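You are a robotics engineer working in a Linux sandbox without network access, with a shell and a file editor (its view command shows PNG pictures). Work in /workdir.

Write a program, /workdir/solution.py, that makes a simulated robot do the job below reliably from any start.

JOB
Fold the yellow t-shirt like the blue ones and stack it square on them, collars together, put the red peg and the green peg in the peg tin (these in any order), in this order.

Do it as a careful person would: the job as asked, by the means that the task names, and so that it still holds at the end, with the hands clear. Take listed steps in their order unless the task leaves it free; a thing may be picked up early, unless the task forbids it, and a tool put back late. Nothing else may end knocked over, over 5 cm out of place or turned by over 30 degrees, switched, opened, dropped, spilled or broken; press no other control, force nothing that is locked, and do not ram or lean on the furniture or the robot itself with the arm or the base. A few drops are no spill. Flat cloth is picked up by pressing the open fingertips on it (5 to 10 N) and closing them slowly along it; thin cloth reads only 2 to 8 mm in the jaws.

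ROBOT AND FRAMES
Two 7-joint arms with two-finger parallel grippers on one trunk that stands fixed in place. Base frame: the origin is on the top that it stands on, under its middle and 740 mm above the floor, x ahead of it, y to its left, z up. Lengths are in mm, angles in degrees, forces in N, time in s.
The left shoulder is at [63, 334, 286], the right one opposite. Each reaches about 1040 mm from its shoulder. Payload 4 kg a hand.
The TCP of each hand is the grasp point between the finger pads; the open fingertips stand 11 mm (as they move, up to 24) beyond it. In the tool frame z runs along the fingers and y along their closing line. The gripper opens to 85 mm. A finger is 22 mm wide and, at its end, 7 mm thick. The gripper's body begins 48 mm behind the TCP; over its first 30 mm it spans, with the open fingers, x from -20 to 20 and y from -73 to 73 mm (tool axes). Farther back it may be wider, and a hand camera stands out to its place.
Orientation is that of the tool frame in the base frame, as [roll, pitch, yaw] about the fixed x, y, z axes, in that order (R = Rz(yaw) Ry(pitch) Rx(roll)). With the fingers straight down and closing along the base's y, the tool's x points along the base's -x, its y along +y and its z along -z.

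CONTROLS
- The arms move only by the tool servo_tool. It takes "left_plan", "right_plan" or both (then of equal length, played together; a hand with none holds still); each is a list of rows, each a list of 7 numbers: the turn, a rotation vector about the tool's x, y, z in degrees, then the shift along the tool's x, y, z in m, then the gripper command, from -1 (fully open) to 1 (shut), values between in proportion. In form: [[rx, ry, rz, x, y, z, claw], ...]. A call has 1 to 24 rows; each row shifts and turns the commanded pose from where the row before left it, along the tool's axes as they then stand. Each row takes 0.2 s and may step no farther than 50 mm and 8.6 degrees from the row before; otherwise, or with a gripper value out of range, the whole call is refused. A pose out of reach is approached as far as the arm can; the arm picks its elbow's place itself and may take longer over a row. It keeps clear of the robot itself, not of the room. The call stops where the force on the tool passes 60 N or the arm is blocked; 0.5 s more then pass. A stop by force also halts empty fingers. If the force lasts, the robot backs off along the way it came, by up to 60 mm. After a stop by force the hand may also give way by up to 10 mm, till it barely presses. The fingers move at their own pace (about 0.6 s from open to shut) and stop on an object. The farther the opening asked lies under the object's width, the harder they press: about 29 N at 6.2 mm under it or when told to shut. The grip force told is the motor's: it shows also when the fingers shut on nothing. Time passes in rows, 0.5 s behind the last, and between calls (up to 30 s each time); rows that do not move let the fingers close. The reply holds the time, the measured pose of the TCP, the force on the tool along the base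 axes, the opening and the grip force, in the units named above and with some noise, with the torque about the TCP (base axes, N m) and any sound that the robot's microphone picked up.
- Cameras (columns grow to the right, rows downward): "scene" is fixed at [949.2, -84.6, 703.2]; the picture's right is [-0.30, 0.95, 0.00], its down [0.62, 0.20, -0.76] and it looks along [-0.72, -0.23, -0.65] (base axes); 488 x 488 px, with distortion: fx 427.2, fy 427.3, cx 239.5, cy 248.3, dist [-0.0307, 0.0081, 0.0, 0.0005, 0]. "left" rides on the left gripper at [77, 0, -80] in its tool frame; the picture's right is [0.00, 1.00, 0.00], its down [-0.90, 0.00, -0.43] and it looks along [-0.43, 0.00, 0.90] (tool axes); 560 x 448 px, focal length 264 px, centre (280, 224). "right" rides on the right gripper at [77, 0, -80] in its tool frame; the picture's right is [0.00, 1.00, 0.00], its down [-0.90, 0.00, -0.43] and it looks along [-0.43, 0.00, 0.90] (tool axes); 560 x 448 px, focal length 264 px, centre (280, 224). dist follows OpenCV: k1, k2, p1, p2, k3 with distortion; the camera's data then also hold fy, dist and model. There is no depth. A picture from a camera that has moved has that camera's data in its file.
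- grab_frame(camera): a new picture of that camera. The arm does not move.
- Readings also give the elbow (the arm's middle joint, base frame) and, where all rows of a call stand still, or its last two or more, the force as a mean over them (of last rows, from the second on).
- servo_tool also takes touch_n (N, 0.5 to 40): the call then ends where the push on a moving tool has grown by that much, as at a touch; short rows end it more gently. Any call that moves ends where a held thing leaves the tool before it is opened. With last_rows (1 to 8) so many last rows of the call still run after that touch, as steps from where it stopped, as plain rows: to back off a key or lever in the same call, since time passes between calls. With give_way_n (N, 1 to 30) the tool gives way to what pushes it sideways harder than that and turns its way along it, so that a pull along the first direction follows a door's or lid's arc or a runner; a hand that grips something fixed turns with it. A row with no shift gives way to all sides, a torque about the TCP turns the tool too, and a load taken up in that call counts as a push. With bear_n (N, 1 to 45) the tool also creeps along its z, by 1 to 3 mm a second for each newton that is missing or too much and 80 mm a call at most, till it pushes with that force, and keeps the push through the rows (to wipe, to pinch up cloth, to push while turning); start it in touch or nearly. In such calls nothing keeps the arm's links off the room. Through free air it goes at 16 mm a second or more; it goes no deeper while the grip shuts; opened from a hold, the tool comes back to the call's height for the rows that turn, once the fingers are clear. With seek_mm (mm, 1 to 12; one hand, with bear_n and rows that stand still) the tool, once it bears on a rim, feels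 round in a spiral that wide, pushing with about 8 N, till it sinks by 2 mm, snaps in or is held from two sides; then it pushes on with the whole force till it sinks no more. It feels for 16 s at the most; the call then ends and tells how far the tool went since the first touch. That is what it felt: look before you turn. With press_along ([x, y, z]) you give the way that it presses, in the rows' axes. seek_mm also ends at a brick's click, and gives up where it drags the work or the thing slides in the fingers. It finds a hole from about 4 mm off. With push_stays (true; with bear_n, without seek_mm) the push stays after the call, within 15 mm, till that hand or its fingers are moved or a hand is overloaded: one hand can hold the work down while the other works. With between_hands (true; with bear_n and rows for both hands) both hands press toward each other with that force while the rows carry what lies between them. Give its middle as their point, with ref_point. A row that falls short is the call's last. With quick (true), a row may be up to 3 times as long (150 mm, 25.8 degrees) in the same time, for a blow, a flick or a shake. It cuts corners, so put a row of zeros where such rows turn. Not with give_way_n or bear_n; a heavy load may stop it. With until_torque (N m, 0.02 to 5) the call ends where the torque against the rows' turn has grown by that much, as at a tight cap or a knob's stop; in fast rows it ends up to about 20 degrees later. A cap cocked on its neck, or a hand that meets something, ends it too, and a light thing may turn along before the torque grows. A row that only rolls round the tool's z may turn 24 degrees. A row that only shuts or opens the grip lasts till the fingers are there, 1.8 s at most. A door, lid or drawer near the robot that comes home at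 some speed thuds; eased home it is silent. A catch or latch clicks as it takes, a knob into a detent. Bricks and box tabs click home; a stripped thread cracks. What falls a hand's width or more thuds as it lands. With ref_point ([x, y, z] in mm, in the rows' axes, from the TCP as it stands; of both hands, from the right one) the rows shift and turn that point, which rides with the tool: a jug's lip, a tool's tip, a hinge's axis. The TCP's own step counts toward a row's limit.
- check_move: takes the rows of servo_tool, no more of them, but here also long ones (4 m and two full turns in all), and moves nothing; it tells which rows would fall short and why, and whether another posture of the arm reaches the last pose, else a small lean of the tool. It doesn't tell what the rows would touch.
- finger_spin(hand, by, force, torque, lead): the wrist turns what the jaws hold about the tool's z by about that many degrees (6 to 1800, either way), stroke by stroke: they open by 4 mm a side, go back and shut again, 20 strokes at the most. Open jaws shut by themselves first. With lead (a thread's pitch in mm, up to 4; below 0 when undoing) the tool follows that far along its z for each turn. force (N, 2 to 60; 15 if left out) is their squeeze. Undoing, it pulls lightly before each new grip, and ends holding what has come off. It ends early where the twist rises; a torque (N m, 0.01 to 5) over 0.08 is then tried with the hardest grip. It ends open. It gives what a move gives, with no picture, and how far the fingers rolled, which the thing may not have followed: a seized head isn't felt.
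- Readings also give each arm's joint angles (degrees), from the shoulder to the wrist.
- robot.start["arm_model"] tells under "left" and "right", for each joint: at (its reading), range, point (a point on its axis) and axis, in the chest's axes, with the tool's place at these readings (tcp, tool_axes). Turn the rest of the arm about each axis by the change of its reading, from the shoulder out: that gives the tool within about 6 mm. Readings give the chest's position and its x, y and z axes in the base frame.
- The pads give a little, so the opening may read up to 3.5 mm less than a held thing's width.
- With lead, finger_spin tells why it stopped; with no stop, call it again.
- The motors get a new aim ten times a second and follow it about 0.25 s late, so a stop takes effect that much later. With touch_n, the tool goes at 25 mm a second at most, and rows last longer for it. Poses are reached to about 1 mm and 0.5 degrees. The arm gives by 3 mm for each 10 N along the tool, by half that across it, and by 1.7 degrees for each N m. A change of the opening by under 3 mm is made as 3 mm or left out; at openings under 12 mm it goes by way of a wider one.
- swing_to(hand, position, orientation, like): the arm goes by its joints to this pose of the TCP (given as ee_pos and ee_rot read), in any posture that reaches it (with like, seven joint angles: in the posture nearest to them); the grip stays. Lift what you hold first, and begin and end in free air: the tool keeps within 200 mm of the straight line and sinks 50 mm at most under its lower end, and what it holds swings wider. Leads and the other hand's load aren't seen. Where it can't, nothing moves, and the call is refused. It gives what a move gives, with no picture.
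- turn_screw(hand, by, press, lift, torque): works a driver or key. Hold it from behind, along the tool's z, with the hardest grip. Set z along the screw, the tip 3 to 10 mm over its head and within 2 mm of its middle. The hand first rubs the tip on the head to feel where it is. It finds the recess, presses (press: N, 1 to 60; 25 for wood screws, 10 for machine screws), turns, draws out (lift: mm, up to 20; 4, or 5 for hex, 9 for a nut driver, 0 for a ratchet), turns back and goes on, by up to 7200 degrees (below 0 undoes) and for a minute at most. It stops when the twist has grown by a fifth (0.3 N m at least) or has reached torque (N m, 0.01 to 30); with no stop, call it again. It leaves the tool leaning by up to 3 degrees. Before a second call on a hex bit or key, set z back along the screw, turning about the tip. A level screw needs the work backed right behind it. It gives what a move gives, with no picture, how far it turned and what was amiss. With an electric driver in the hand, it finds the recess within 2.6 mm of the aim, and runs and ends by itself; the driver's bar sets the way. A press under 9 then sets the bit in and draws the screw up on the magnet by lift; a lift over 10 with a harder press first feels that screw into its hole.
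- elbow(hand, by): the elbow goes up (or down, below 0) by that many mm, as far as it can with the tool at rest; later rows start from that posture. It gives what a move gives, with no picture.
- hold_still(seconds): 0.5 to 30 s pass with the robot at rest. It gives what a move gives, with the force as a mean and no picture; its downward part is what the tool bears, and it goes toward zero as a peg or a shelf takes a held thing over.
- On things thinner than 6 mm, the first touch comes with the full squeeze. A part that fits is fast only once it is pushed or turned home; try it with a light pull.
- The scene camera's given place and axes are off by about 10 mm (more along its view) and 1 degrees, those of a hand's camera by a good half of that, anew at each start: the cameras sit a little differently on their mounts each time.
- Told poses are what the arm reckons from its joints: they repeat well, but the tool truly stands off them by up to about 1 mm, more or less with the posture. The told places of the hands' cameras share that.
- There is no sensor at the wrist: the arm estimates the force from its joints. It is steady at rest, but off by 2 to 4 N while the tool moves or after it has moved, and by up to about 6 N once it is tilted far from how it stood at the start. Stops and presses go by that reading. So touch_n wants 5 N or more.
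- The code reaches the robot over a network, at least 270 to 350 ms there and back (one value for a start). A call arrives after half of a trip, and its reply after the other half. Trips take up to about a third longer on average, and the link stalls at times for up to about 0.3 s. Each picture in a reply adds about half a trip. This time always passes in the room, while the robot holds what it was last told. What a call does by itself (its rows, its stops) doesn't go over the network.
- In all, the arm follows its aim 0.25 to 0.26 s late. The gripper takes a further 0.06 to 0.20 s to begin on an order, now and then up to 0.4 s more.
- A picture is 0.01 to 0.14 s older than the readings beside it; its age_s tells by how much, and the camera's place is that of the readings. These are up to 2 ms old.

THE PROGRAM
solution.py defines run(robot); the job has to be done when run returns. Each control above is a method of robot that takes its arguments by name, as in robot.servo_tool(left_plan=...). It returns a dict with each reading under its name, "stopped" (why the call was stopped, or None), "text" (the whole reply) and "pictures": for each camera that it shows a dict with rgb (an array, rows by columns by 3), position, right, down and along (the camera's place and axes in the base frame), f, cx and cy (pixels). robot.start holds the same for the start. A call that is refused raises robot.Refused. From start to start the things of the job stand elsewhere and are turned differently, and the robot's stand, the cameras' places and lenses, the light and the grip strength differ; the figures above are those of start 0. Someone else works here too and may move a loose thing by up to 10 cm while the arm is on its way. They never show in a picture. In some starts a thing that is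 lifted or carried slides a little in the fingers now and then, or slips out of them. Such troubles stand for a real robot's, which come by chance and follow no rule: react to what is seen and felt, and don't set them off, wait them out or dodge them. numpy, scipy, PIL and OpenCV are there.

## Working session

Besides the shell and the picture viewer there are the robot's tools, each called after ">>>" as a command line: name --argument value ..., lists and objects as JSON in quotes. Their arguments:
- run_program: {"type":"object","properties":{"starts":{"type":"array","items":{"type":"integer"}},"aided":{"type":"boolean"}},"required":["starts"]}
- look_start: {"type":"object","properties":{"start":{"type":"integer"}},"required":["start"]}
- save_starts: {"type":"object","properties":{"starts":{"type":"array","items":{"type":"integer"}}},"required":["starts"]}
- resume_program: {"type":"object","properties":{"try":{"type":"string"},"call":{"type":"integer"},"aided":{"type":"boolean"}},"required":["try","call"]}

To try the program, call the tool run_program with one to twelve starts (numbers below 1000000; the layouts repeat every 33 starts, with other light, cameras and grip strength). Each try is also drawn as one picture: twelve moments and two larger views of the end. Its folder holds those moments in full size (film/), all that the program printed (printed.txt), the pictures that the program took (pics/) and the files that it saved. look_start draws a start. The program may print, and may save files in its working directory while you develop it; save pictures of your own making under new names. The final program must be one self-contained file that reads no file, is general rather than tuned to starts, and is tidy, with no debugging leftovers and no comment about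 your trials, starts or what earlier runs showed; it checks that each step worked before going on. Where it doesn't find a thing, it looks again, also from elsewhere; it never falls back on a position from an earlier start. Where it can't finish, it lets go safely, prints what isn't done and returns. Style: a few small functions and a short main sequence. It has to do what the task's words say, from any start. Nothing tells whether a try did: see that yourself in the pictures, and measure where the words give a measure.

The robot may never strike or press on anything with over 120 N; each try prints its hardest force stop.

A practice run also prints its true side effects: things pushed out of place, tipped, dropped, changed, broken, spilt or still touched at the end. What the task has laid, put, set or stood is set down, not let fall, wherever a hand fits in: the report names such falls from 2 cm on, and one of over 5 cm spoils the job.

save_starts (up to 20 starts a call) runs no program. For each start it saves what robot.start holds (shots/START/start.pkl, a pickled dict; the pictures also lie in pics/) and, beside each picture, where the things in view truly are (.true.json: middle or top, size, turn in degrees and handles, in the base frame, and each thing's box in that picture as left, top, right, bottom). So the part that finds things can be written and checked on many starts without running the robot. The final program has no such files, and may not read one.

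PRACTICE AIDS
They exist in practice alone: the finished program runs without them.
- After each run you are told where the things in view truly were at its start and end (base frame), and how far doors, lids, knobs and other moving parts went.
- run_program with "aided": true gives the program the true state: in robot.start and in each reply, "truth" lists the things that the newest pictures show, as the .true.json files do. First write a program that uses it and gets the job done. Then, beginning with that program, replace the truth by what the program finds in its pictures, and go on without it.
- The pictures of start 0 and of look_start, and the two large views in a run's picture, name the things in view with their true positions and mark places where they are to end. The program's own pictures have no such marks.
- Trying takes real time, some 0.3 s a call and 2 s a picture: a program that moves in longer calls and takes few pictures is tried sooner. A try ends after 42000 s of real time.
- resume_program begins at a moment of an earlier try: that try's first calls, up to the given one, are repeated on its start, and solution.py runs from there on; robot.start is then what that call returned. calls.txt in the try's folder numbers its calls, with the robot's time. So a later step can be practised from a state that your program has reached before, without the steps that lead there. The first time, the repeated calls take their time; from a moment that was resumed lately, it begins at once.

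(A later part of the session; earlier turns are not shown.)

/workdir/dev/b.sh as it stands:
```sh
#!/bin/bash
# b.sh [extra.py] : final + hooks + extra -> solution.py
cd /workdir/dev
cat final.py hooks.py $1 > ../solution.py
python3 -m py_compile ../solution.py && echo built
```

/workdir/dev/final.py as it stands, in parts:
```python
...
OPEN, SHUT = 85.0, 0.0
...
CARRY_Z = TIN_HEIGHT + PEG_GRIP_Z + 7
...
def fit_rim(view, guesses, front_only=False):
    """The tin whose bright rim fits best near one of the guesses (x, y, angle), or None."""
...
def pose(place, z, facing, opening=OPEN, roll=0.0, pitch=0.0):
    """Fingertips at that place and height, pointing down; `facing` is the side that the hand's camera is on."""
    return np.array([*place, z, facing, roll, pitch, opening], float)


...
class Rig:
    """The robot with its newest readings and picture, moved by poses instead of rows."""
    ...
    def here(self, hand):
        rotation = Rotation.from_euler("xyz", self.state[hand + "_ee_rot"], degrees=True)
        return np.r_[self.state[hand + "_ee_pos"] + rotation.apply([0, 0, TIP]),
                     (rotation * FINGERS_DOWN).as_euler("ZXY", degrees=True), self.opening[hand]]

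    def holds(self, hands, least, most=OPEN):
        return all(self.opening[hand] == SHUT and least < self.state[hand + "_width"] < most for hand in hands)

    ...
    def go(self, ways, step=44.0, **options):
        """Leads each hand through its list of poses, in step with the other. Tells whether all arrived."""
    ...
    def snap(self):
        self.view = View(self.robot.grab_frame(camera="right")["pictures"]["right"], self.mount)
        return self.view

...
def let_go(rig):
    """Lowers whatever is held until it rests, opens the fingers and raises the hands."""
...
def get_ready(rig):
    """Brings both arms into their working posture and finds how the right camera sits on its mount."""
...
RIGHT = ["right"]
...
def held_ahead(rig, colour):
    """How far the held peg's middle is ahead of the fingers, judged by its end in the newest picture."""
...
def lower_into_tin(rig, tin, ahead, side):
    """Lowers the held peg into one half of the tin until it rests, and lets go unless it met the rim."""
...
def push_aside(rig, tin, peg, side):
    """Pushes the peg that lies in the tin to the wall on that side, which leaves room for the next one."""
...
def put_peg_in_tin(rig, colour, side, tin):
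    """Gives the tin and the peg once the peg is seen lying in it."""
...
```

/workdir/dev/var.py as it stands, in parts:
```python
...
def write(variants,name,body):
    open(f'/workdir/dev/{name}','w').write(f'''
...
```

```bash
cd /workdir && sed -n 1,420p dev/final.py
```

```text
"""Fold the yellow t-shirt front up, stack it on the blue pile, then put both pegs in the tin.

Lengths are in mm and angles in degrees, in the robot's base frame. All looking is done with the right hand's camera.
"""
from dataclasses import dataclass

import cv2
import numpy as np
from scipy import ndimage
from scipy.optimize import least_squares, minimize
from scipy.spatial.transform import Rotation

HANDS = ("left", "right")
OPEN, SHUT = 85.0, 0.0
TIP = 23.0                                      # from the TCP to the tips of nearly closed fingers
TRIES = 4

CLOTH_Z, PILE_TOP = 3.0, 42.0
CREASE = 90.0                                   # from the shirt's middle line to each side fold
PEG_LENGTH, PEG_HEIGHT = 82.0, 16.0
TIN_LENGTH, TIN_WIDTH, TIN_HEIGHT, TIN_FLOOR = 125.0, 75.0, 40.0, 4.0
PEG_GRIP_Z = 5.0                                # the fingertips' height over a gripped peg's underside
CARRY_Z = TIN_HEIGHT + PEG_GRIP_Z + 7

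# Where a search of the table's right, middle and left part begins.
RIGHT_PART, MIDDLE_PART, LEFT_PART = np.array([[380.0, -430.0], [300.0, -100.0], [330.0, 240.0]])
LEVEL = {"yellow": 0.37, "blue": 0.08, "red": 0.2, "green": 0.14}


class Unfinished(Exception):
    """A step could not be done."""


# ---------------------------------------------------------------- geometry

def unit(angle):
    return np.array([np.cos(np.radians(angle)), np.sin(np.radians(angle))])


def bearing(vector):
    return np.degrees(np.arctan2(vector[1], vector[0]))


def wrap(angle, period=360.0):
    return (angle + period / 2) % period - period / 2


@dataclass
class Frame:
    """A place on the table with its own axes: u along `angle`, v to the left of it."""
    origin: np.ndarray
    angle: float

    @property
    def axes(self):
        return np.array([unit(self.angle), unit(self.angle + 90)])

    def at(self, u, v=0.0):
        return self.origin + np.array([u, v]) @ self.axes

    def local(self, points):
        return (points - self.origin) @ self.axes.T

    def placed(self, points):
        return self.origin + points @ self.axes


def area(points):
    return cv2.contourArea(points.astype(np.float32))


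def resample(points, step):
    """A closed outline as evenly spaced points."""
    closed = np.vstack([points, points[:1]])
    way = np.r_[0, np.cumsum(np.linalg.norm(np.diff(closed, axis=0), axis=1))]
    marks = np.arange(0, way[-1], step)
    return np.c_[np.interp(marks, way, closed[:, 0]), np.interp(marks, way, closed[:, 1])]


def distance_to(outline):
    """A function that tells how far points lie outside (above 0) or inside that outline."""
    corner = outline.min(axis=0) - 60
    mask = np.zeros((np.ptp(outline, axis=0) + 120).astype(int), np.uint8)
    cv2.fillPoly(mask, [np.round((outline - corner)[:, ::-1] * 8).astype(np.int32)], 1, shift=3)
    field = ndimage.gaussian_filter(ndimage.distance_transform_edt(1 - mask) - ndimage.distance_transform_edt(mask), 1.0)
    return lambda points: ndimage.map_coordinates(field, (points - corner).T, order=1, mode="nearest")


def span(points, axis, at, band=6.0):
    """The lowest and highest value of one coordinate where the other is near `at`."""
    off = np.abs(points[:, 1 - axis] - at)
    near = points[off < off.min() + band, axis]
    middle = (near.min() + near.max()) / 2
    return np.median(near[near <= middle]), np.median(near[near >= middle])


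def descend(cost, guess, steps):
    """The nearest minimum of a cost."""
    return minimize(cost, guess, method="Nelder-Mead", options={"initial_simplex": np.vstack([guess, guess + np.diag(steps)])})


# ---------------------------------------------------------------- pictures

class View:
    """A hand camera's picture; `mount` is the turn and shift by which the camera is off its told place."""

    def __init__(self, picture, mount):
        self.picture = picture
        told = np.array([picture["right"], picture["down"], picture["along"]], float).T
        self.axes = told @ Rotation.from_rotvec(mount[:3], degrees=True).as_matrix()
        self.eye = np.array(picture["position"], float) + told @ mount[3:]
        self.focal = picture["f"]
        self.centre = np.array([picture["cx"], picture["cy"]]) - 0.5

    @property
    def rgb(self):
        return cv2.GaussianBlur(self.picture["rgb"].astype(np.float32), (0, 0), 0.6)

    def to_plane(self, pixels, z):
        rays = np.c_[(pixels - self.centre) / self.focal, np.ones(len(pixels))] @ self.axes.T
        return self.eye[:2] + rays[:, :2] * ((z - self.eye[2]) / np.minimum(rays[:, 2:], -1e-3))

    def to_pixels(self, points, z):
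        seen = (np.insert(points, 2, z, axis=-1) - self.eye) @ self.axes
        return seen[..., :2] / np.maximum(seen[..., 2:], 1.0) * self.focal + self.centre

    def sample(self, image, points, z):
        pixels = self.to_pixels(points, z)
        return ndimage.map_coordinates(image, [pixels[..., 1], pixels[..., 0]], order=1, mode="nearest")

    def shows(self, pixels):
        """Which pixels lie inside the picture and clear of the open fingers."""
        across, below = np.moveaxis((pixels - self.centre) / self.focal, -1, 0)
        inside = (np.abs(pixels - self.centre) < self.centre - 3).all(axis=-1)
        return inside & ((below < 0.1) | ((np.abs(across) < 0.26) & (below < 0.55)))

    def strength(self, colour):
        """How strongly each pixel has that colour, whatever its brightness."""
        red, green, blue = channels = np.moveaxis(self.rgb, -1, 0)
        lead = {"yellow": np.minimum(red, green) - blue, "blue": blue - np.maximum(red, green),
                "red": (red - green) - 1.5 * np.abs(green - blue), "green": green - np.maximum(red, blue)}[colour]
        return lead / (channels.max(axis=0) + 8)

    def outlines(self, colour, bridge=0, zoom=3):
        """The outlines (pixels) of the patches of a colour, largest first; gaps of `bridge` pixels are closed."""
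        mask = cv2.resize(self.strength(colour), None, fx=zoom, fy=zoom) > LEVEL[colour]
        mask = cv2.morphologyEx(mask.astype(np.uint8), cv2.MORPH_OPEN, np.ones((3, 3), np.uint8))
        mask = cv2.morphologyEx(mask, cv2.MORPH_CLOSE, cv2.getStructuringElement(cv2.MORPH_ELLIPSE, (bridge * zoom | 1,) * 2))
        found = cv2.findContours(mask, cv2.RETR_EXTERNAL, cv2.CHAIN_APPROX_NONE)[0]
        found = sorted((c for c in found if len(c) > 60), key=cv2.contourArea, reverse=True)
        return [(c[:, 0] + 0.5) / zoom - 0.5 for c in found]


def garment_in(view, colour, z):
    """The outline of the garment of that colour if it is wholly in view, else None."""
    for pixels in view.outlines(colour):
        points = view.to_plane(ndimage.gaussian_filter1d(pixels, 2.0, axis=0, mode="wrap"), z)
        if 20e3 < area(points) < 300e3 and view.shows(pixels).mean() > 0.9 and np.abs(points).max() < 900:
            return resample(points, 2.0)
    return None


def fit_mount(whole, others):
    """The camera's error on its mount that makes other pictures of the flat shirt agree with one of all of it."""
    told = View(whole, np.zeros(6))
    distance = distance_to(garment_in(told, "yellow", CLOTH_Z))
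    edges = [(picture, pixels[told.shows(pixels)][::8])
             for picture in others for pixels in View(picture, np.zeros(6)).outlines("yellow")[:1]]

    def misfit(mount):
        points = np.vstack([View(picture, mount).to_plane(pixels, CLOTH_Z) for picture, pixels in edges])
        as_told = told.to_plane(View(whole, mount).to_pixels(points, CLOTH_Z), CLOTH_Z)
        return np.r_[distance(as_told), mount / [1, 1, 1, 5, 5, 5]]

    return robust_fit(misfit, np.zeros(6), (8.0, 1.5))


def robust_fit(misfit, values, scales):
    """The values with the least misfit, outliers aside, and the misfit that four fifths of the points stay under."""
    for scale in scales:
        fit = least_squares(lambda step: misfit(values + step - 1), np.ones(len(values)),
                            loss="cauchy", f_scale=scale, diff_step=0.02)
        values = values + fit.x - 1
    return values, np.percentile(np.abs(fit.fun), 80)


# ---------------------------------------------------------------- the things in a picture

@dataclass
class Garment:
    """An outline with a frame whose u runs along the middle line, from the collar end."""
    frame: Frame
    outline: np.ndarray

    @property
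    def shape(self):
        return self.frame.local(self.outline)

    @property
    def length(self):
        return span(self.shape, 0, 0, 50)[1]

    @property
    def width(self):
        return np.median([np.ptp(span(self.shape, 1, u)) for u in np.linspace(0.2, 0.9, 8) * self.length])

    @property
    def middle(self):
        return self.frame.at(self.length / 2)


def flat_shirt(outline):
    """Sets the frame on the outline's line of symmetry, at the neck: the end with the sleeves."""
    distance, middle = distance_to(outline), outline.mean(axis=0)

    def on_line(line):
        return Frame(middle + line[1] * unit(line[0] + 90), line[0])

    def lopsided(line):
        mirrored = on_line(line).placed(on_line(line).local(outline[::3]) * [1, -1])
        return np.minimum(np.abs(distance(mirrored)), 20).mean()

    guess = min(([angle, 0.0] for angle in np.arange(-90, 90, 3.0)), key=lopsided)
    frame = on_line(descend(lopsided, np.array(guess), [2, 4]).x)
    shape = frame.local(outline)
    if shape[np.abs(shape[:, 1]).argmax(), 0] > 0:
        frame.angle = wrap(frame.angle + 180)
    return Garment(Frame(frame.at(span(frame.local(outline), 0, 0, 12)[0]), frame.angle), outline)


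def follow_shirt(shirt, outline, side, shift):
    """The shirt with its new outline, placed by laying all but one side of its former outline on it."""
    distance, kept = distance_to(outline), shirt.shape[side * shirt.shape[:, 1] < 50]

    def moved(step):
        return Frame(shirt.frame.origin + step[:2], shirt.frame.angle + step[2])

    step, misfit = min((robust_fit(lambda step: distance(moved(step).placed(kept)), np.r_[guess, 0], (20.0, 3.0))
                        for guess in (shift, outline.mean(axis=0) - shirt.outline.mean(axis=0))), key=lambda fit: fit[1])
    if misfit > 20:
        raise Unfinished("the yellow t-shirt lies rumpled")
    return Garment(moved(step), outline)


def folded(outline, toward=None):
    """Sets the frame between the sides of a folded garment. Its collar end is the hollow one, unless `toward` tells."""
    box = cv2.boxPoints(cv2.minAreaRect(outline.astype(np.float32)))
    frame = Frame(box.mean(axis=0), bearing(max(box[1] - box[0], box[2] - box[1], key=np.linalg.norm)))
    if toward is not None:
        frame.angle = toward + wrap(frame.angle - toward, 90)
    for _ in range(2):
        shape = frame.local(outline)
        stations = np.linspace(shape[:, 0].min() + 35, shape[:, 0].max() - 25, 15)
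        slope, offset = np.polyfit(stations, [np.mean(span(shape, 1, u)) for u in stations], 1)
        frame = Frame(frame.at(0, offset), frame.angle + np.degrees(np.arctan(slope)))
    shape = frame.local(outline)
    hollow = np.abs(np.array(span(shape, 0, 0, 20)) - [shape[:, 0].min(), shape[:, 0].max()])
    if toward is None and hollow[1] > hollow[0]:
        frame.angle += 180
    return Garment(Frame(frame.at(frame.local(outline)[:, 0].min()), wrap(frame.angle)), outline)


def shirt_lies_along(view, outline, z):
    """Whether the yellow shirt's edge, as far as it is in view, still runs along that outline."""
    points = np.mgrid[outline[:, 0].min() - 24:outline[:, 0].max() + 24:4, outline[:, 1].min() - 24:outline[:, 1].max() + 24:4]
    points = points.reshape(2, -1).T
    distance = distance_to(outline)(points)
    near = (np.abs(np.abs(distance) - 17) < 4) & view.shows(view.to_pixels(points, z))
    wrong = (view.sample(view.strength("yellow"), points[near], z) > LEVEL["yellow"]) != (distance[near] < 0)
    return wrong.sum() <= 0.15 * near.sum()


def peg_in(view, colour):
    """The peg of that colour, u along it and away from the robot, or None."""
    found = []
    for pixels in view.outlines(colour, bridge=4):
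        hull = cv2.convexHull(view.to_plane(pixels, PEG_HEIGHT / 2).astype(np.float32))[:, 0].astype(float)
        if not view.shows(pixels).all() or not 400 < area(hull) < 3500 or np.abs(hull).max() > 680:
            continue
        points = resample(hull, 1.0)
        frame = Frame(points.mean(axis=0), bearing(np.linalg.svd(points - points.mean(axis=0), full_matrices=False)[2][0]))
        shape = frame.local(points)
        frame.origin = frame.at((shape[:, 0].min() + shape[:, 0].max()) / 2)
        back, front = (np.mean(span(frame.local(points), 1, u)) for u in (-22, 22))
        peg = Frame(frame.at(0, (back + front) / 2), wrap(frame.angle + bearing([44, front - back]), 180))
        misfit = abs(np.ptp(shape[:, 0]) - PEG_LENGTH)
        if misfit < 16 and np.ptp(shape[:, 1]) < 40:
            found.append((misfit, peg))
    return min(found, key=lambda candidate: candidate[0])[1] if found else None


def rim_points(grow):
    """Points along the four straight sides of the tin's rim, moved outward by `grow`."""
    half_length, half_width = TIN_LENGTH / 2 - 2 + grow, TIN_WIDTH / 2 - 2 + grow
    along, ones = np.linspace(-1, 1, 24), np.ones(24)
    return np.array([np.c_[along * (TIN_LENGTH / 2 - 14), side * half_width * ones] for side in (-1, 1)]
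                    + [np.c_[side * half_length * ones, along * (TIN_WIDTH / 2 - 14)] for side in (-1, 1)])


def fit_rim(view, guesses, front_only=False):
    """The tin whose bright rim fits best near one of the guesses (x, y, angle), or None."""
    light = np.log(view.rgb[..., 2] + 8)
    used = rim_points(0)[..., 0] > (10 if front_only else -np.inf)

    def contrast(tin):
        inner, rim, outer = (view.sample(light, Frame(tin[:2], tin[2]).placed(rim_points(grow)), TIN_HEIGHT)
                             for grow in (-4.5, 0, 4.5))
        lead = np.tanh((rim - inner) * 3) + np.tanh((rim - outer) * 3)
        return np.array([side[part].mean() for side, part in zip(lead, used) if part.any()])

    tin = min((descend(lambda tin: -contrast(tin).mean(), guess, [2, 2, 2]) for guess in guesses), key=lambda fit: fit.fun).x
    return Frame(tin[:2], tin[2]) if contrast(tin).min() > 0.3 and contrast(tin).mean() > 0.7 else None


def tin_in(view):
    """The tin, u along it and away from the robot, or None."""
    cell = 2.0
    grid = view.to_plane(view.centre[None] - [0, 50], TIN_HEIGHT) + np.moveaxis(np.mgrid[-300:300:cell, -300:300:cell], 0, -1)
    light = view.sample(np.log(view.rgb[..., 2] + 8), grid, TIN_HEIGHT)
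    ridges = np.minimum(cv2.morphologyEx(light, cv2.MORPH_TOPHAT, np.ones((7, 7), np.uint8)), 0.25)
    ridges = cv2.GaussianBlur((ridges * view.shows(view.to_pixels(grid, TIN_HEIGHT))).astype(np.float32), (0, 0), 1.0)
    guesses = []
    for angle in np.arange(-90, 90, 4.0):
        score = 1.0
        for side in rim_points(0):
            kernel = np.zeros((81, 81), np.float32)
            np.add.at(kernel, tuple(np.round(Frame(40, angle).placed(side / cell)).astype(int).T), 1)
            score = score * np.maximum(cv2.filter2D(ridges, -1, kernel, borderType=cv2.BORDER_CONSTANT), 0)
        guesses.append((score.max(), *grid.reshape(-1, 2)[score.argmax()], angle))
    return fit_rim(view, np.array(sorted(guesses, reverse=True))[:4, 1:])


# ---------------------------------------------------------------- moving

FINGERS_DOWN = Rotation.from_euler("x", 180, degrees=True)


def pose(place, z, facing, opening=OPEN, roll=0.0, pitch=0.0):
    """Fingertips at that place and height, pointing down; `facing` is the side that the hand's camera is on."""
    return np.array([*place, z, facing, roll, pitch, opening], float)


def changed(goal, z=None, opening=None):
    return np.r_[goal[:2], goal[2] if z is None else z, goal[3:6], goal[6] if opening is None else opening]


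def tool(goal):
    """The TCP's position and rotation for a pose."""
    rotation = Rotation.from_euler("ZXY", goal[3:6], degrees=True) * FINGERS_DOWN
    return goal[:3] - rotation.apply([0, 0, TIP]), rotation


def claw(opening):
    return float(1 - 2 * opening / OPEN)


class Rig:
    """The robot with its newest readings and picture, moved by poses instead of rows."""

    def __init__(self, robot):
        self.robot, self.state, self.view = robot, robot.start, None
        self.opening = dict.fromkeys(HANDS, OPEN)
        self.mount = np.zeros(6)

    def here(self, hand):
        rotation = Rotation.from_euler("xyz", self.state[hand + "_ee_rot"], degrees=True)
        return np.r_[self.state[hand + "_ee_pos"] + rotation.apply([0, 0, TIP]),
                     (rotation * FINGERS_DOWN).as_euler("ZXY", degrees=True), self.opening[hand]]

    def holds(self, hands, least, most=OPEN):
        return all(self.opening[hand] == SHUT and least < self.state[hand + "_width"] < most for hand in hands)

    def swing(self, hand, goal):
        """Goes to a pose by the joints, into the elbow-up posture with the wrist in the middle of its range."""
        position, rotation = tool(goal)
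        side = 1 if hand == "left" else -1
        heading = bearing(position - self.robot.start["arm_model"][hand]["point"][0])
        like = [-side * heading, 20, 0, 90, 0, 70, side * (heading - goal[3])]
        try:
            self.state = self.robot.swing_to(hand=hand, position=position.tolist(), like=[float(q) for q in like],
                                             orientation=rotation.as_euler("xyz", degrees=True).tolist())
        except self.robot.Refused:
            return False
        return not self.state["stopped"]

    def rows(self, hand, poses):
        (position, rotation), rows = tool(self.here(hand)), []
        for goal in poses:
            place, turned = tool(goal)
            rows.append([*(rotation.inv() * turned).as_rotvec(degrees=True).tolist(),
                         *(rotation.inv().apply(place - position) / 1000).tolist(), claw(goal[6])])
            position, rotation = place, turned
        return rows

    def go(self, ways, step=44.0, **options):
        """Leads each hand through its list of poses, in step with the other. Tells whether all arrived."""
        ways = {hand: np.array([self.here(hand), *way]) for hand, way in ways.items()}
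        legs = np.diff(list(ways.values()), axis=1)
        counts = np.maximum(np.linalg.norm(legs[..., :3], axis=-1) / step, np.linalg.norm(legs[..., 3:6], axis=-1) / 7)
        counts = np.maximum(np.ceil(counts.max(axis=0)), 1).astype(int)
        paths = {hand: np.vstack([np.linspace(a, b, n + 1)[1:] for a, b, n in zip(way, way[1:], counts)])
                 for hand, way in ways.items()}
        for hand, path in paths.items():
            path[:, 6] = np.repeat(ways[hand][1:, 6], counts)
        for first in range(0, counts.sum(), 24):
            parts = {hand: path[first:first + 24] for hand, path in paths.items()}
            self.state = self.robot.servo_tool(**{hand + "_plan": self.rows(hand, parts[hand]) for hand in parts}, **options)
            self.opening.update({hand: part[-1, 6] for hand, part in parts.items()})
            miss = max(np.linalg.norm((self.here(hand) - part[-1])[:6] * [1, 1, 1, 10, 10, 10]) for hand, part in parts.items())
            if self.state["stopped"] or miss > 16:
                return False
        return True

    def grip(self, hands, openings, rub=0.0, **options):
        """Sets the fingers to one opening after the other, with the hands at rest or rubbing to and fro."""
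        rows = [[0, 0, 0, rub / 1000 * (-1) ** n, 0, 0, claw(opening)] for n, opening in enumerate(openings)]
        self.state = self.robot.servo_tool(**{hand + "_plan": rows for hand in hands}, **options)
        self.opening.update(dict.fromkeys(hands, openings[-1]))

    def rise(self, hands, z):
```

```bash
cd /workdir && sed -n 420,1000p dev/final.py
```

```text
    def rise(self, hands, z):
        """Straight up to at least that height."""
        low = [hand for hand in hands if self.here(hand)[2] < z - 3]
        if low:
            self.go({hand: [changed(self.here(hand), z)] for hand in low})

    def snap(self):
        self.view = View(self.robot.grab_frame(camera="right")["pictures"]["right"], self.mount)
        return self.view

    def look(self, goal):
        """The right hand's view from that pose; what it holds stays held."""
        self.rise(["right"], min(goal[2], 120))
        self.go({"right": [changed(goal, opening=SHUT if self.holds(["right"], 1.5) else OPEN)]})
        return self.snap()


LEFT_REST = pose((470, 520), 280, 0)


def station(place, height):
    """A pose from which the right camera sees the table round that place; far to the left it looks out sideways."""
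    if place[1] > 100:
        return pose(place - [0, height / 4], height * 0.75, 90, pitch=-15)
    return pose(place + [height / 8, 0], height, 0)


def search(rig, name, finder, near, height, first=()):
    """Looks at a place, then on all sides of it, then all over the table, until the finder sees the thing."""
    beside = np.array([[0, 0], [90, 0], [0, 90], [-90, 0], [0, -90]])
    parts = sorted((RIGHT_PART, MIDDLE_PART, LEFT_PART), key=lambda part: np.linalg.norm(part - near))
    places = [*(near + beside), *(part + shift for part in parts for shift in beside[:4])]
    for goal in [*first, *(station(place, height) for place in places)]:
        found = finder(rig.look(goal))
        if found is not None:
            return found
    raise Unfinished(f"the {name} was not found")


def let_go(rig):
    """Lowers whatever is held until it rests, opens the fingers and raises the hands."""
    holding = [hand for hand in HANDS if rig.holds([hand], 1.5)]
    if holding:
        rig.go({hand: [changed(rig.here(hand), PEG_GRIP_Z)] for hand in holding}, step=10, touch_n=7)
        rig.grip(holding, [30] * 3)
    rig.rise(HANDS, 100)


def get_ready(rig):
    """Brings both arms into their working posture and finds how the right camera sits on its mount."""
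    waiting = {"left": LEFT_REST, "right": station(MIDDLE_PART, 400)}
    for hand in HANDS * 2:
        if hand in waiting and rig.swing(hand, waiting[hand]):
            del waiting[hand]
    if waiting:
        raise Unfinished("the arms cannot take up their working posture")
    for _ in range(TRIES):
        middle = see_garment(rig, "yellow", CLOTH_Z, MIDDLE_PART).mean(axis=0)
        whole = rig.view.picture
        others = [rig.look(pose(middle + shift, z, facing)).picture
                  for shift, z, facing in (((40, -50), 360, -80), ((110, -30), 160, 10), ((40, 0), 360, 90))]
        mount, misfit = fit_mount(whole, others)
        if misfit < 3:
            rig.mount = mount
            return
    raise Unfinished("the views of the yellow t-shirt do not agree")


# ---------------------------------------------------------------- the shirt

def see_garment(rig, colour, z, near):
    """The outline of the garment of that colour, with the left arm out of the way."""
    rig.rise(HANDS, 100)
    rig.go({"left": [LEFT_REST]})
    return search(rig, colour + " t-shirt", lambda view: garment_in(view, colour, z), near, 400)


def pinch(rig, grips, outline, least):
    """Presses both hands' fingertips on the shirt and closes them along it. Tells whether both hold enough of it."""
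    z, opening = grips["left"][2], grips["left"][6]
    above = {hand: changed(grip, z + 40, OPEN) for hand, grip in grips.items()}
    if not rig.go({hand: [goal + [20, 0, 80, 0, 0, 0, 0], goal] for hand, goal in above.items()}):
        return False
    if not shirt_lies_along(rig.snap(), outline, z - 6):
        return False
    rig.go({hand: [changed(grip, z + 40)] * 2 + [grip] for hand, grip in grips.items()})
    for _ in range(TRIES):
        rig.grip(HANDS, [opening] * 6, bear_n=8)
        if min(rig.state[hand + "_contact_force"][2] for hand in HANDS) > 4:
            break
    rig.grip(HANDS, [*np.linspace(opening, 14, 7)[1:], SHUT, SHUT, SHUT], rub=0.2, bear_n=8)
    if rig.holds(HANDS, least):
        return True
    rig.grip(HANDS, [opening] * 3)
    return False


def fold_under(rig, shirt, side, shift):
    """Lifts one side by its fold line until sleeve and side hang, and lays the fold down outward over them.

    That draws the shirt along by `shift`. Tells whether both hands kept hold.
    """
    frame, opening = shirt.frame, 30
    places = {"left": frame.at(28, side * CREASE), "right": frame.at(shirt.length - 22, side * CREASE)}
    out = side * frame.axes[1]
    end = shift - opening / 2 * out
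    top = end - 182 * out

    def way(*stops):
        return {hand: [pose(place + move, z, frame.angle, gap) for move, z, gap in stops] for hand, place in places.items()}

    if not pinch(rig, {hand: pose(place, 9, frame.angle, opening) for hand, place in places.items()}, shirt.outline, 1.5):
        return False
    rig.go(way((top / 2 + 10 * out, 123, SHUT), (top, 170, SHUT)), step=25)
    held = rig.holds(HANDS, 1.5)
    end = end if held else 0 * end
    rig.go(way((end, 17, SHUT)), step=25)
    rig.go(way((end, 17, 36), (end, 17, 36), (end + 12 * out, 52, 36), (end + 12 * out, 107, 36)), step=30)
    return held


def tuck_side(rig, shirt, side, neck):
    """Folds one side under, drawing the neck toward that place, until nothing shows beyond the fold line."""
    for _ in range(TRIES):
        along, across = shirt.frame.local(neck)
        shift = np.array([np.clip(along, -20, 20), side * np.clip(side * across, 5, 100)]) @ shirt.frame.axes
        drawn = shift * fold_under(rig, shirt, side, shift)
        shirt = follow_shirt(shirt, see_garment(rig, "yellow", CLOTH_Z, shirt.middle + drawn), side, drawn)
        if (side * shirt.shape[:, 1]).max() < CREASE + 25:
            return shirt
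    raise Unfinished("a side of the yellow t-shirt does not stay folded under")


def fold_sides(rig):
    """Makes a strip of the flat shirt, midway between the arms."""
    shirt = flat_shirt(see_garment(rig, "yellow", CLOTH_Z, MIDDLE_PART))
    if abs(shirt.frame.angle) > 60:
        raise Unfinished("the yellow t-shirt lies turned too far for both hands")
    shirt = tuck_side(rig, shirt, 1, np.array([97.0, -70.0]))
    return tuck_side(rig, shirt, -1, shirt.frame.origin)


def carry_by_fold(rig, shirt, base, target, top):
    """Lifts the shirt by its cross fold so that it hangs in half, and lays it with the collar half on top.

    `base` is the height that it lies on, `target` the frame for its middle and `top` the height there. The hands hold it
    well inside its sides, so that the tucked-in parts cannot swing out. Tells whether it was lifted.
    """
    opening, is_strip = 50, shirt.length > 330
    length = shirt.length / 2 + 9 if is_strip else shirt.length
    fold = length if is_strip else length - 18
    hang = length - opening / 2
    high, low = PILE_TOP + hang + 15, top + 14
    end = length / 2 - opening / 2 - 1
    begin = end - hang - 15

    def way(frame, *stops):
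        """Near the robot the hands lean outward, since upright they would not reach there."""
        return {hand: [pose(frame.at(u, 43 * side), z, frame.angle + 90 * side, gap,
                            side * leans * np.clip(0.15 * (430 - frame.at(u)[0]), 0, 45), 6) for u, z, gap, leans in stops]
                for hand, side in zip(HANDS, (1, -1))}

    grips = {hand: stops[0] for hand, stops in way(shirt.frame, (fold, base + 12, opening, False)).items()}
    if not pinch(rig, grips, shirt.outline, 5.5):
        return False
    rig.go(way(shirt.frame, (fold - 60, base + hang - 10, SHUT, False), (fold - 60, high, SHUT, False)), step=25)
    for stops in ([(begin, high)], [(begin, top + hang - 4), (end, low)]):
        if not rig.holds(HANDS, 1.5):
            raise Unfinished("the yellow t-shirt slipped out of a hand")
        rig.go(way(target, *((u, z, SHUT, True) for u, z in stops)), step=22)
    if abs(rig.here("left")[2] - low) > 25:
        raise Unfinished("the yellow t-shirt could not be laid down")
    rig.go(way(target, (end + 4, low, 20, True), (end + 8, low, 36, True), (end + 8, low, 36, True),
               (end + 18, low + 35, 36, True), (end + 18, low + 80, 36, True)), step=30)
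    return True


def lies_square(shirt, pile, view):
    """Whether the folded shirt is centred on the pile, lined up with it, and hides it."""
    blue = [view.to_plane(pixels, PILE_TOP - 10) for pixels in view.outlines("blue")]
    blue = [points for points in blue if np.linalg.norm(points.mean(axis=0) - pile.middle) < 220]
    showing = max((np.percentile(distance_to(shirt.outline)(points), 90) for points in blue), default=0)
    return (np.linalg.norm(shirt.middle - pile.middle) < 18 and abs(shirt.frame.angle - pile.frame.angle) < 7
            and showing < 25)


def stack_shirt(rig, strip):
    """Folds the strip in half onto the pile. If it does not lie square there, it goes back to the table for another try."""
    table = Frame(strip.middle, strip.frame.angle)
    pile, on_pile = None, False
    for _ in range(2 * TRIES):
        if not on_pile:
            pile = folded(see_garment(rig, "blue", PILE_TOP - 10, LEFT_PART if pile is None else pile.middle))
            if abs(pile.frame.angle) > 60:
                raise Unfinished("the blue pile lies turned too far for both hands")
        stack = Frame(pile.middle, pile.frame.angle)
        source, base, target, top = (stack, PILE_TOP, table, 0) if on_pile else (table, 0, stack, PILE_TOP)
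        shirt = folded(see_garment(rig, "yellow", base + 9, source.origin), source.angle)
        if on_pile and lies_square(shirt, pile, rig.view):
            return shirt, pile
        on_pile ^= carry_by_fold(rig, shirt, base, target, top)
    raise Unfinished("the yellow t-shirt does not lie square on the pile")


def fold_and_stack(rig):
    shirt, pile = stack_shirt(rig, fold_sides(rig))
    beyond = distance_to(pile.outline)(shirt.outline).max()
    if max(abs(shirt.length - pile.length), abs(shirt.width - pile.width), beyond) > 25:
        print("The yellow t-shirt is on the pile, but its size or an edge is off by more than 25 mm.")


# ---------------------------------------------------------------- the pegs

RIGHT = ["right"]


def find_tin(rig, near):
    """The tin, seen from close above it."""
    if near is None:
        near = search(rig, "peg tin", tin_in, RIGHT_PART, 220)
    return search(rig, "peg tin", tin_in, near.origin, 220, [pose(near.at(-10), 125, near.angle)])


def lies_in(tin, peg):
    ends = tin.local(np.array([peg.at(-PEG_LENGTH / 2), peg.at(PEG_LENGTH / 2)]))
    return (np.abs(ends) < [TIN_LENGTH / 2 + 3, TIN_WIDTH / 2]).all()


def make_room(rig, peg, obstacles):
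    """Drags the peg by its top away from anything that stands where a finger must go. Tells whether it had to."""
    near = peg.local(obstacles)
    near = near[(np.abs(near) < [15, 28]).all(axis=1)]
    if not len(near):
        return False
    away, facing = -np.sign(near[:, 1].mean()), wrap(peg.angle + 90, 180)
    rig.go({"right": [pose(peg.at(0, 6 * away), z, facing, 3) for z in (80, CARRY_Z)]})
    rig.go({"right": [pose(peg.at(0, 6 * away), PEG_HEIGHT - 4, facing, 3)]}, step=4, touch_n=5)
    rig.go({"right": [pose(peg.at(0, 36 * away), rig.here("right")[2], facing, 3)]}, step=5)
    return True


def pick_peg(rig, colour, peg, tin):
    """Takes the peg by its middle, after a last look from just above it. Tells whether it is held."""
    view = rig.look(pose(peg.origin, 80, peg.angle))
    peg = peg_in(view, colour)
    if peg is None:
        return False
    obstacles = [tin.placed(rim_points(2).reshape(-1, 2))]
    for other in (peg_in(view, name) for name in {"red", "green"} - {colour}):
        if other is not None:
            obstacles.append([other.at(u) for u in np.linspace(-PEG_LENGTH / 2, PEG_LENGTH / 2, 12)])
    if make_room(rig, peg, np.vstack(obstacles)):
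        return False
    grip = pose(peg.origin, PEG_GRIP_Z, peg.angle, 30)
    rig.go({"right": [changed(grip, CARRY_Z)] * 2})
    if rig.go({"right": [grip]}, step=8, touch_n=8):
        rig.grip(RIGHT, [SHUT] * 2)
        if not rig.holds(RIGHT, 6, 26):
            rig.grip(RIGHT, [36] * 2)
    rig.rise(RIGHT, CARRY_Z)
    return rig.holds(RIGHT, 6)


def held_ahead(rig, colour):
    """How far the held peg's middle is ahead of the fingers, judged by its end in the newest picture."""
    hand = rig.here("right")
    pixels = np.vstack([np.empty((0, 2)), *rig.view.outlines(colour)])
    points = Frame(hand[:2], hand[3]).local(rig.view.to_plane(pixels, hand[2] + PEG_HEIGHT - PEG_GRIP_Z))
    points = points[(np.abs(points) < [PEG_LENGTH, 12]).all(axis=1)]
    return points[:, 0].max(initial=0) - PEG_LENGTH / 2


def lower_into_tin(rig, tin, ahead, side):
    """Lowers the held peg into one half of the tin until it rests, and lets go unless it met the rim."""
    spot = pose(tin.at(-ahead, 8 * side), TIN_FLOOR + PEG_GRIP_Z, tin.angle, SHUT)
    rig.go({"right": [changed(spot, CARRY_Z)]})
    rig.go({"right": [spot]}, step=4, touch_n=6)
    if rig.here("right")[2] < spot[2] + PEG_HEIGHT + 3:
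        rig.go({"right": [changed(rig.here("right"), rig.here("right")[2] + 1, rig.state["right_width"] + 8)] * 3})
    rig.rise(RIGHT, CARRY_Z)


def take_to_tin(rig, colour, tin, side):
    """Carries the held peg low to the tin and sets it in. If that cannot be done, it is set back where it was."""
    source = rig.here("right")
    for _ in range(2):
        rig.go({"right": [pose(tin.origin, CARRY_Z, tin.angle, SHUT)]}, step=30)
        if not rig.holds(RIGHT, 6):
            return
        seen = fit_rim(rig.snap(), [np.r_[tin.origin, tin.angle]], front_only=True)
        ahead = held_ahead(rig, colour)
        if seen is not None and abs(ahead) < 24:
            lower_into_tin(rig, seen, ahead, side)
            break
    if rig.holds(RIGHT, 6):
        rig.go({"right": [source]}, step=30)
        let_go(rig)


def push_aside(rig, tin, peg, side):
    """Pushes the peg that lies in the tin to the wall on that side, which leaves room for the next one."""
    u, v = tin.local(peg.origin)
    if -12 < side * v < 18:
        start = pose(tin.at(u, side * max(side * v - 22, -16)), TIN_FLOOR + 4, tin.angle, SHUT)
        rig.go({"right": [changed(start, CARRY_Z)] * 2})
        if rig.go({"right": [start]}, step=4, touch_n=6):
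            rig.go({"right": [pose(tin.at(u, 3 * side), start[2], tin.angle, SHUT)]}, step=3, touch_n=6)
        rig.rise(RIGHT, CARRY_Z)


def put_peg_in_tin(rig, colour, side, tin):
    """Gives the tin and the peg once the peg is seen lying in it."""
    for tries_left in range(2 * TRIES, -1, -1):
        tin = find_tin(rig, tin)
        peg = peg_in(rig.view, colour) or search(rig, colour + " peg", lambda view: peg_in(view, colour), tin.at(80), 220)
        if lies_in(tin, peg):
            return tin, peg
        if tries_left and pick_peg(rig, colour, peg, tin):
            take_to_tin(rig, colour, tin, side)
    raise Unfinished(f"the {colour} peg could not be put in the tin")


# ---------------------------------------------------------------- the job

def run(robot):
    rig = Rig(robot)
    to_do = ["folding and stacking the yellow t-shirt", "the red peg", "the green peg"]
    try:
        get_ready(rig)
        fold_and_stack(rig)
        to_do.pop(0)
        tin, peg = put_peg_in_tin(rig, "red", -1, None)
        push_aside(rig, tin, peg, -1)
        to_do.pop(0)
        tin, _ = put_peg_in_tin(rig, "green", 1, tin)
        put_peg_in_tin(rig, "red", -1, tin)
        print("Done: the yellow t-shirt is folded and stacked, and both pegs are in the tin.")
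    except (Unfinished, robot.Refused) as trouble:
        let_go(rig)
        print(f"Stopped: {trouble}. Not done: {', '.join(to_do)}.")
```

```bash
cd /workdir && python3 - <<'E'
s=open('dev/final.py').read()
old=s[s.index('    source = rig.here("right")\n    for _ in range(2):'):s.index('    if rig.holds(RIGHT, 6):\n        rig.go({"right": [source]}')]
new='''    source = rig.here("right")
    rig.go({"right": [pose(tin.origin, CARRY_Z, tin.angle, SHUT)]}, step=30)
    seen = fit_rim(rig.snap(), [np.r_[tin.origin, tin.angle]], front_only=True)
    ahead = held_ahead(rig, colour)
    if rig.holds(RIGHT, 6) and seen is not None and abs(ahead) < 24:
        lower_into_tin(rig, seen, ahead, side)
'''
s=s.replace(old,new)
open('dev/final.py','w').write(s)
E
cat > dev/pegs_only.py <<'E'


def run(robot):
    rig = Rig(robot)
    try:
        get_ready(rig)
        tin, peg = put_peg_in_tin(rig, "red", -1, None)
        push_aside(rig, tin, peg, -1)
        tin, _ = put_peg_in_tin(rig, "green", 1, tin)
        put_peg_in_tin(rig, "red", -1, tin)
        print("Done")
    except (Unfinished, robot.Refused) as trouble:
        let_go(rig)
        print(f"Stopped: {trouble}.")
E
dev/b.sh pegs_only.py; ls runs
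```

```text
built
002_start1
003_start0
004_start0
005_start6
006_start0
006_start1
006_start2
007_start0
007_start1
007_start12
007_start13
007_start15
007_start16
007_start3
007_start4
007_start5
007_start6
007_start7
007_start9
008_start0
008_start10
008_start12
008_start13
008_start15
008_start17
008_start18
008_start19
008_start2
008_start3
008_start5
008_start8
009_start0
009_start1
009_start13
009_start15
009_start2
009_start3
009_start4
009_start5
009_start6
009_start7
009_start8
009_start9
010_start0
010_start1
010_start2
010_start3
010_start4
010_start5
011_start0
011_start1
011_start10
011_start11
011_start2
011_start3
011_start4
011_start5
011_start6
011_start7
011_start8
011_start9
```

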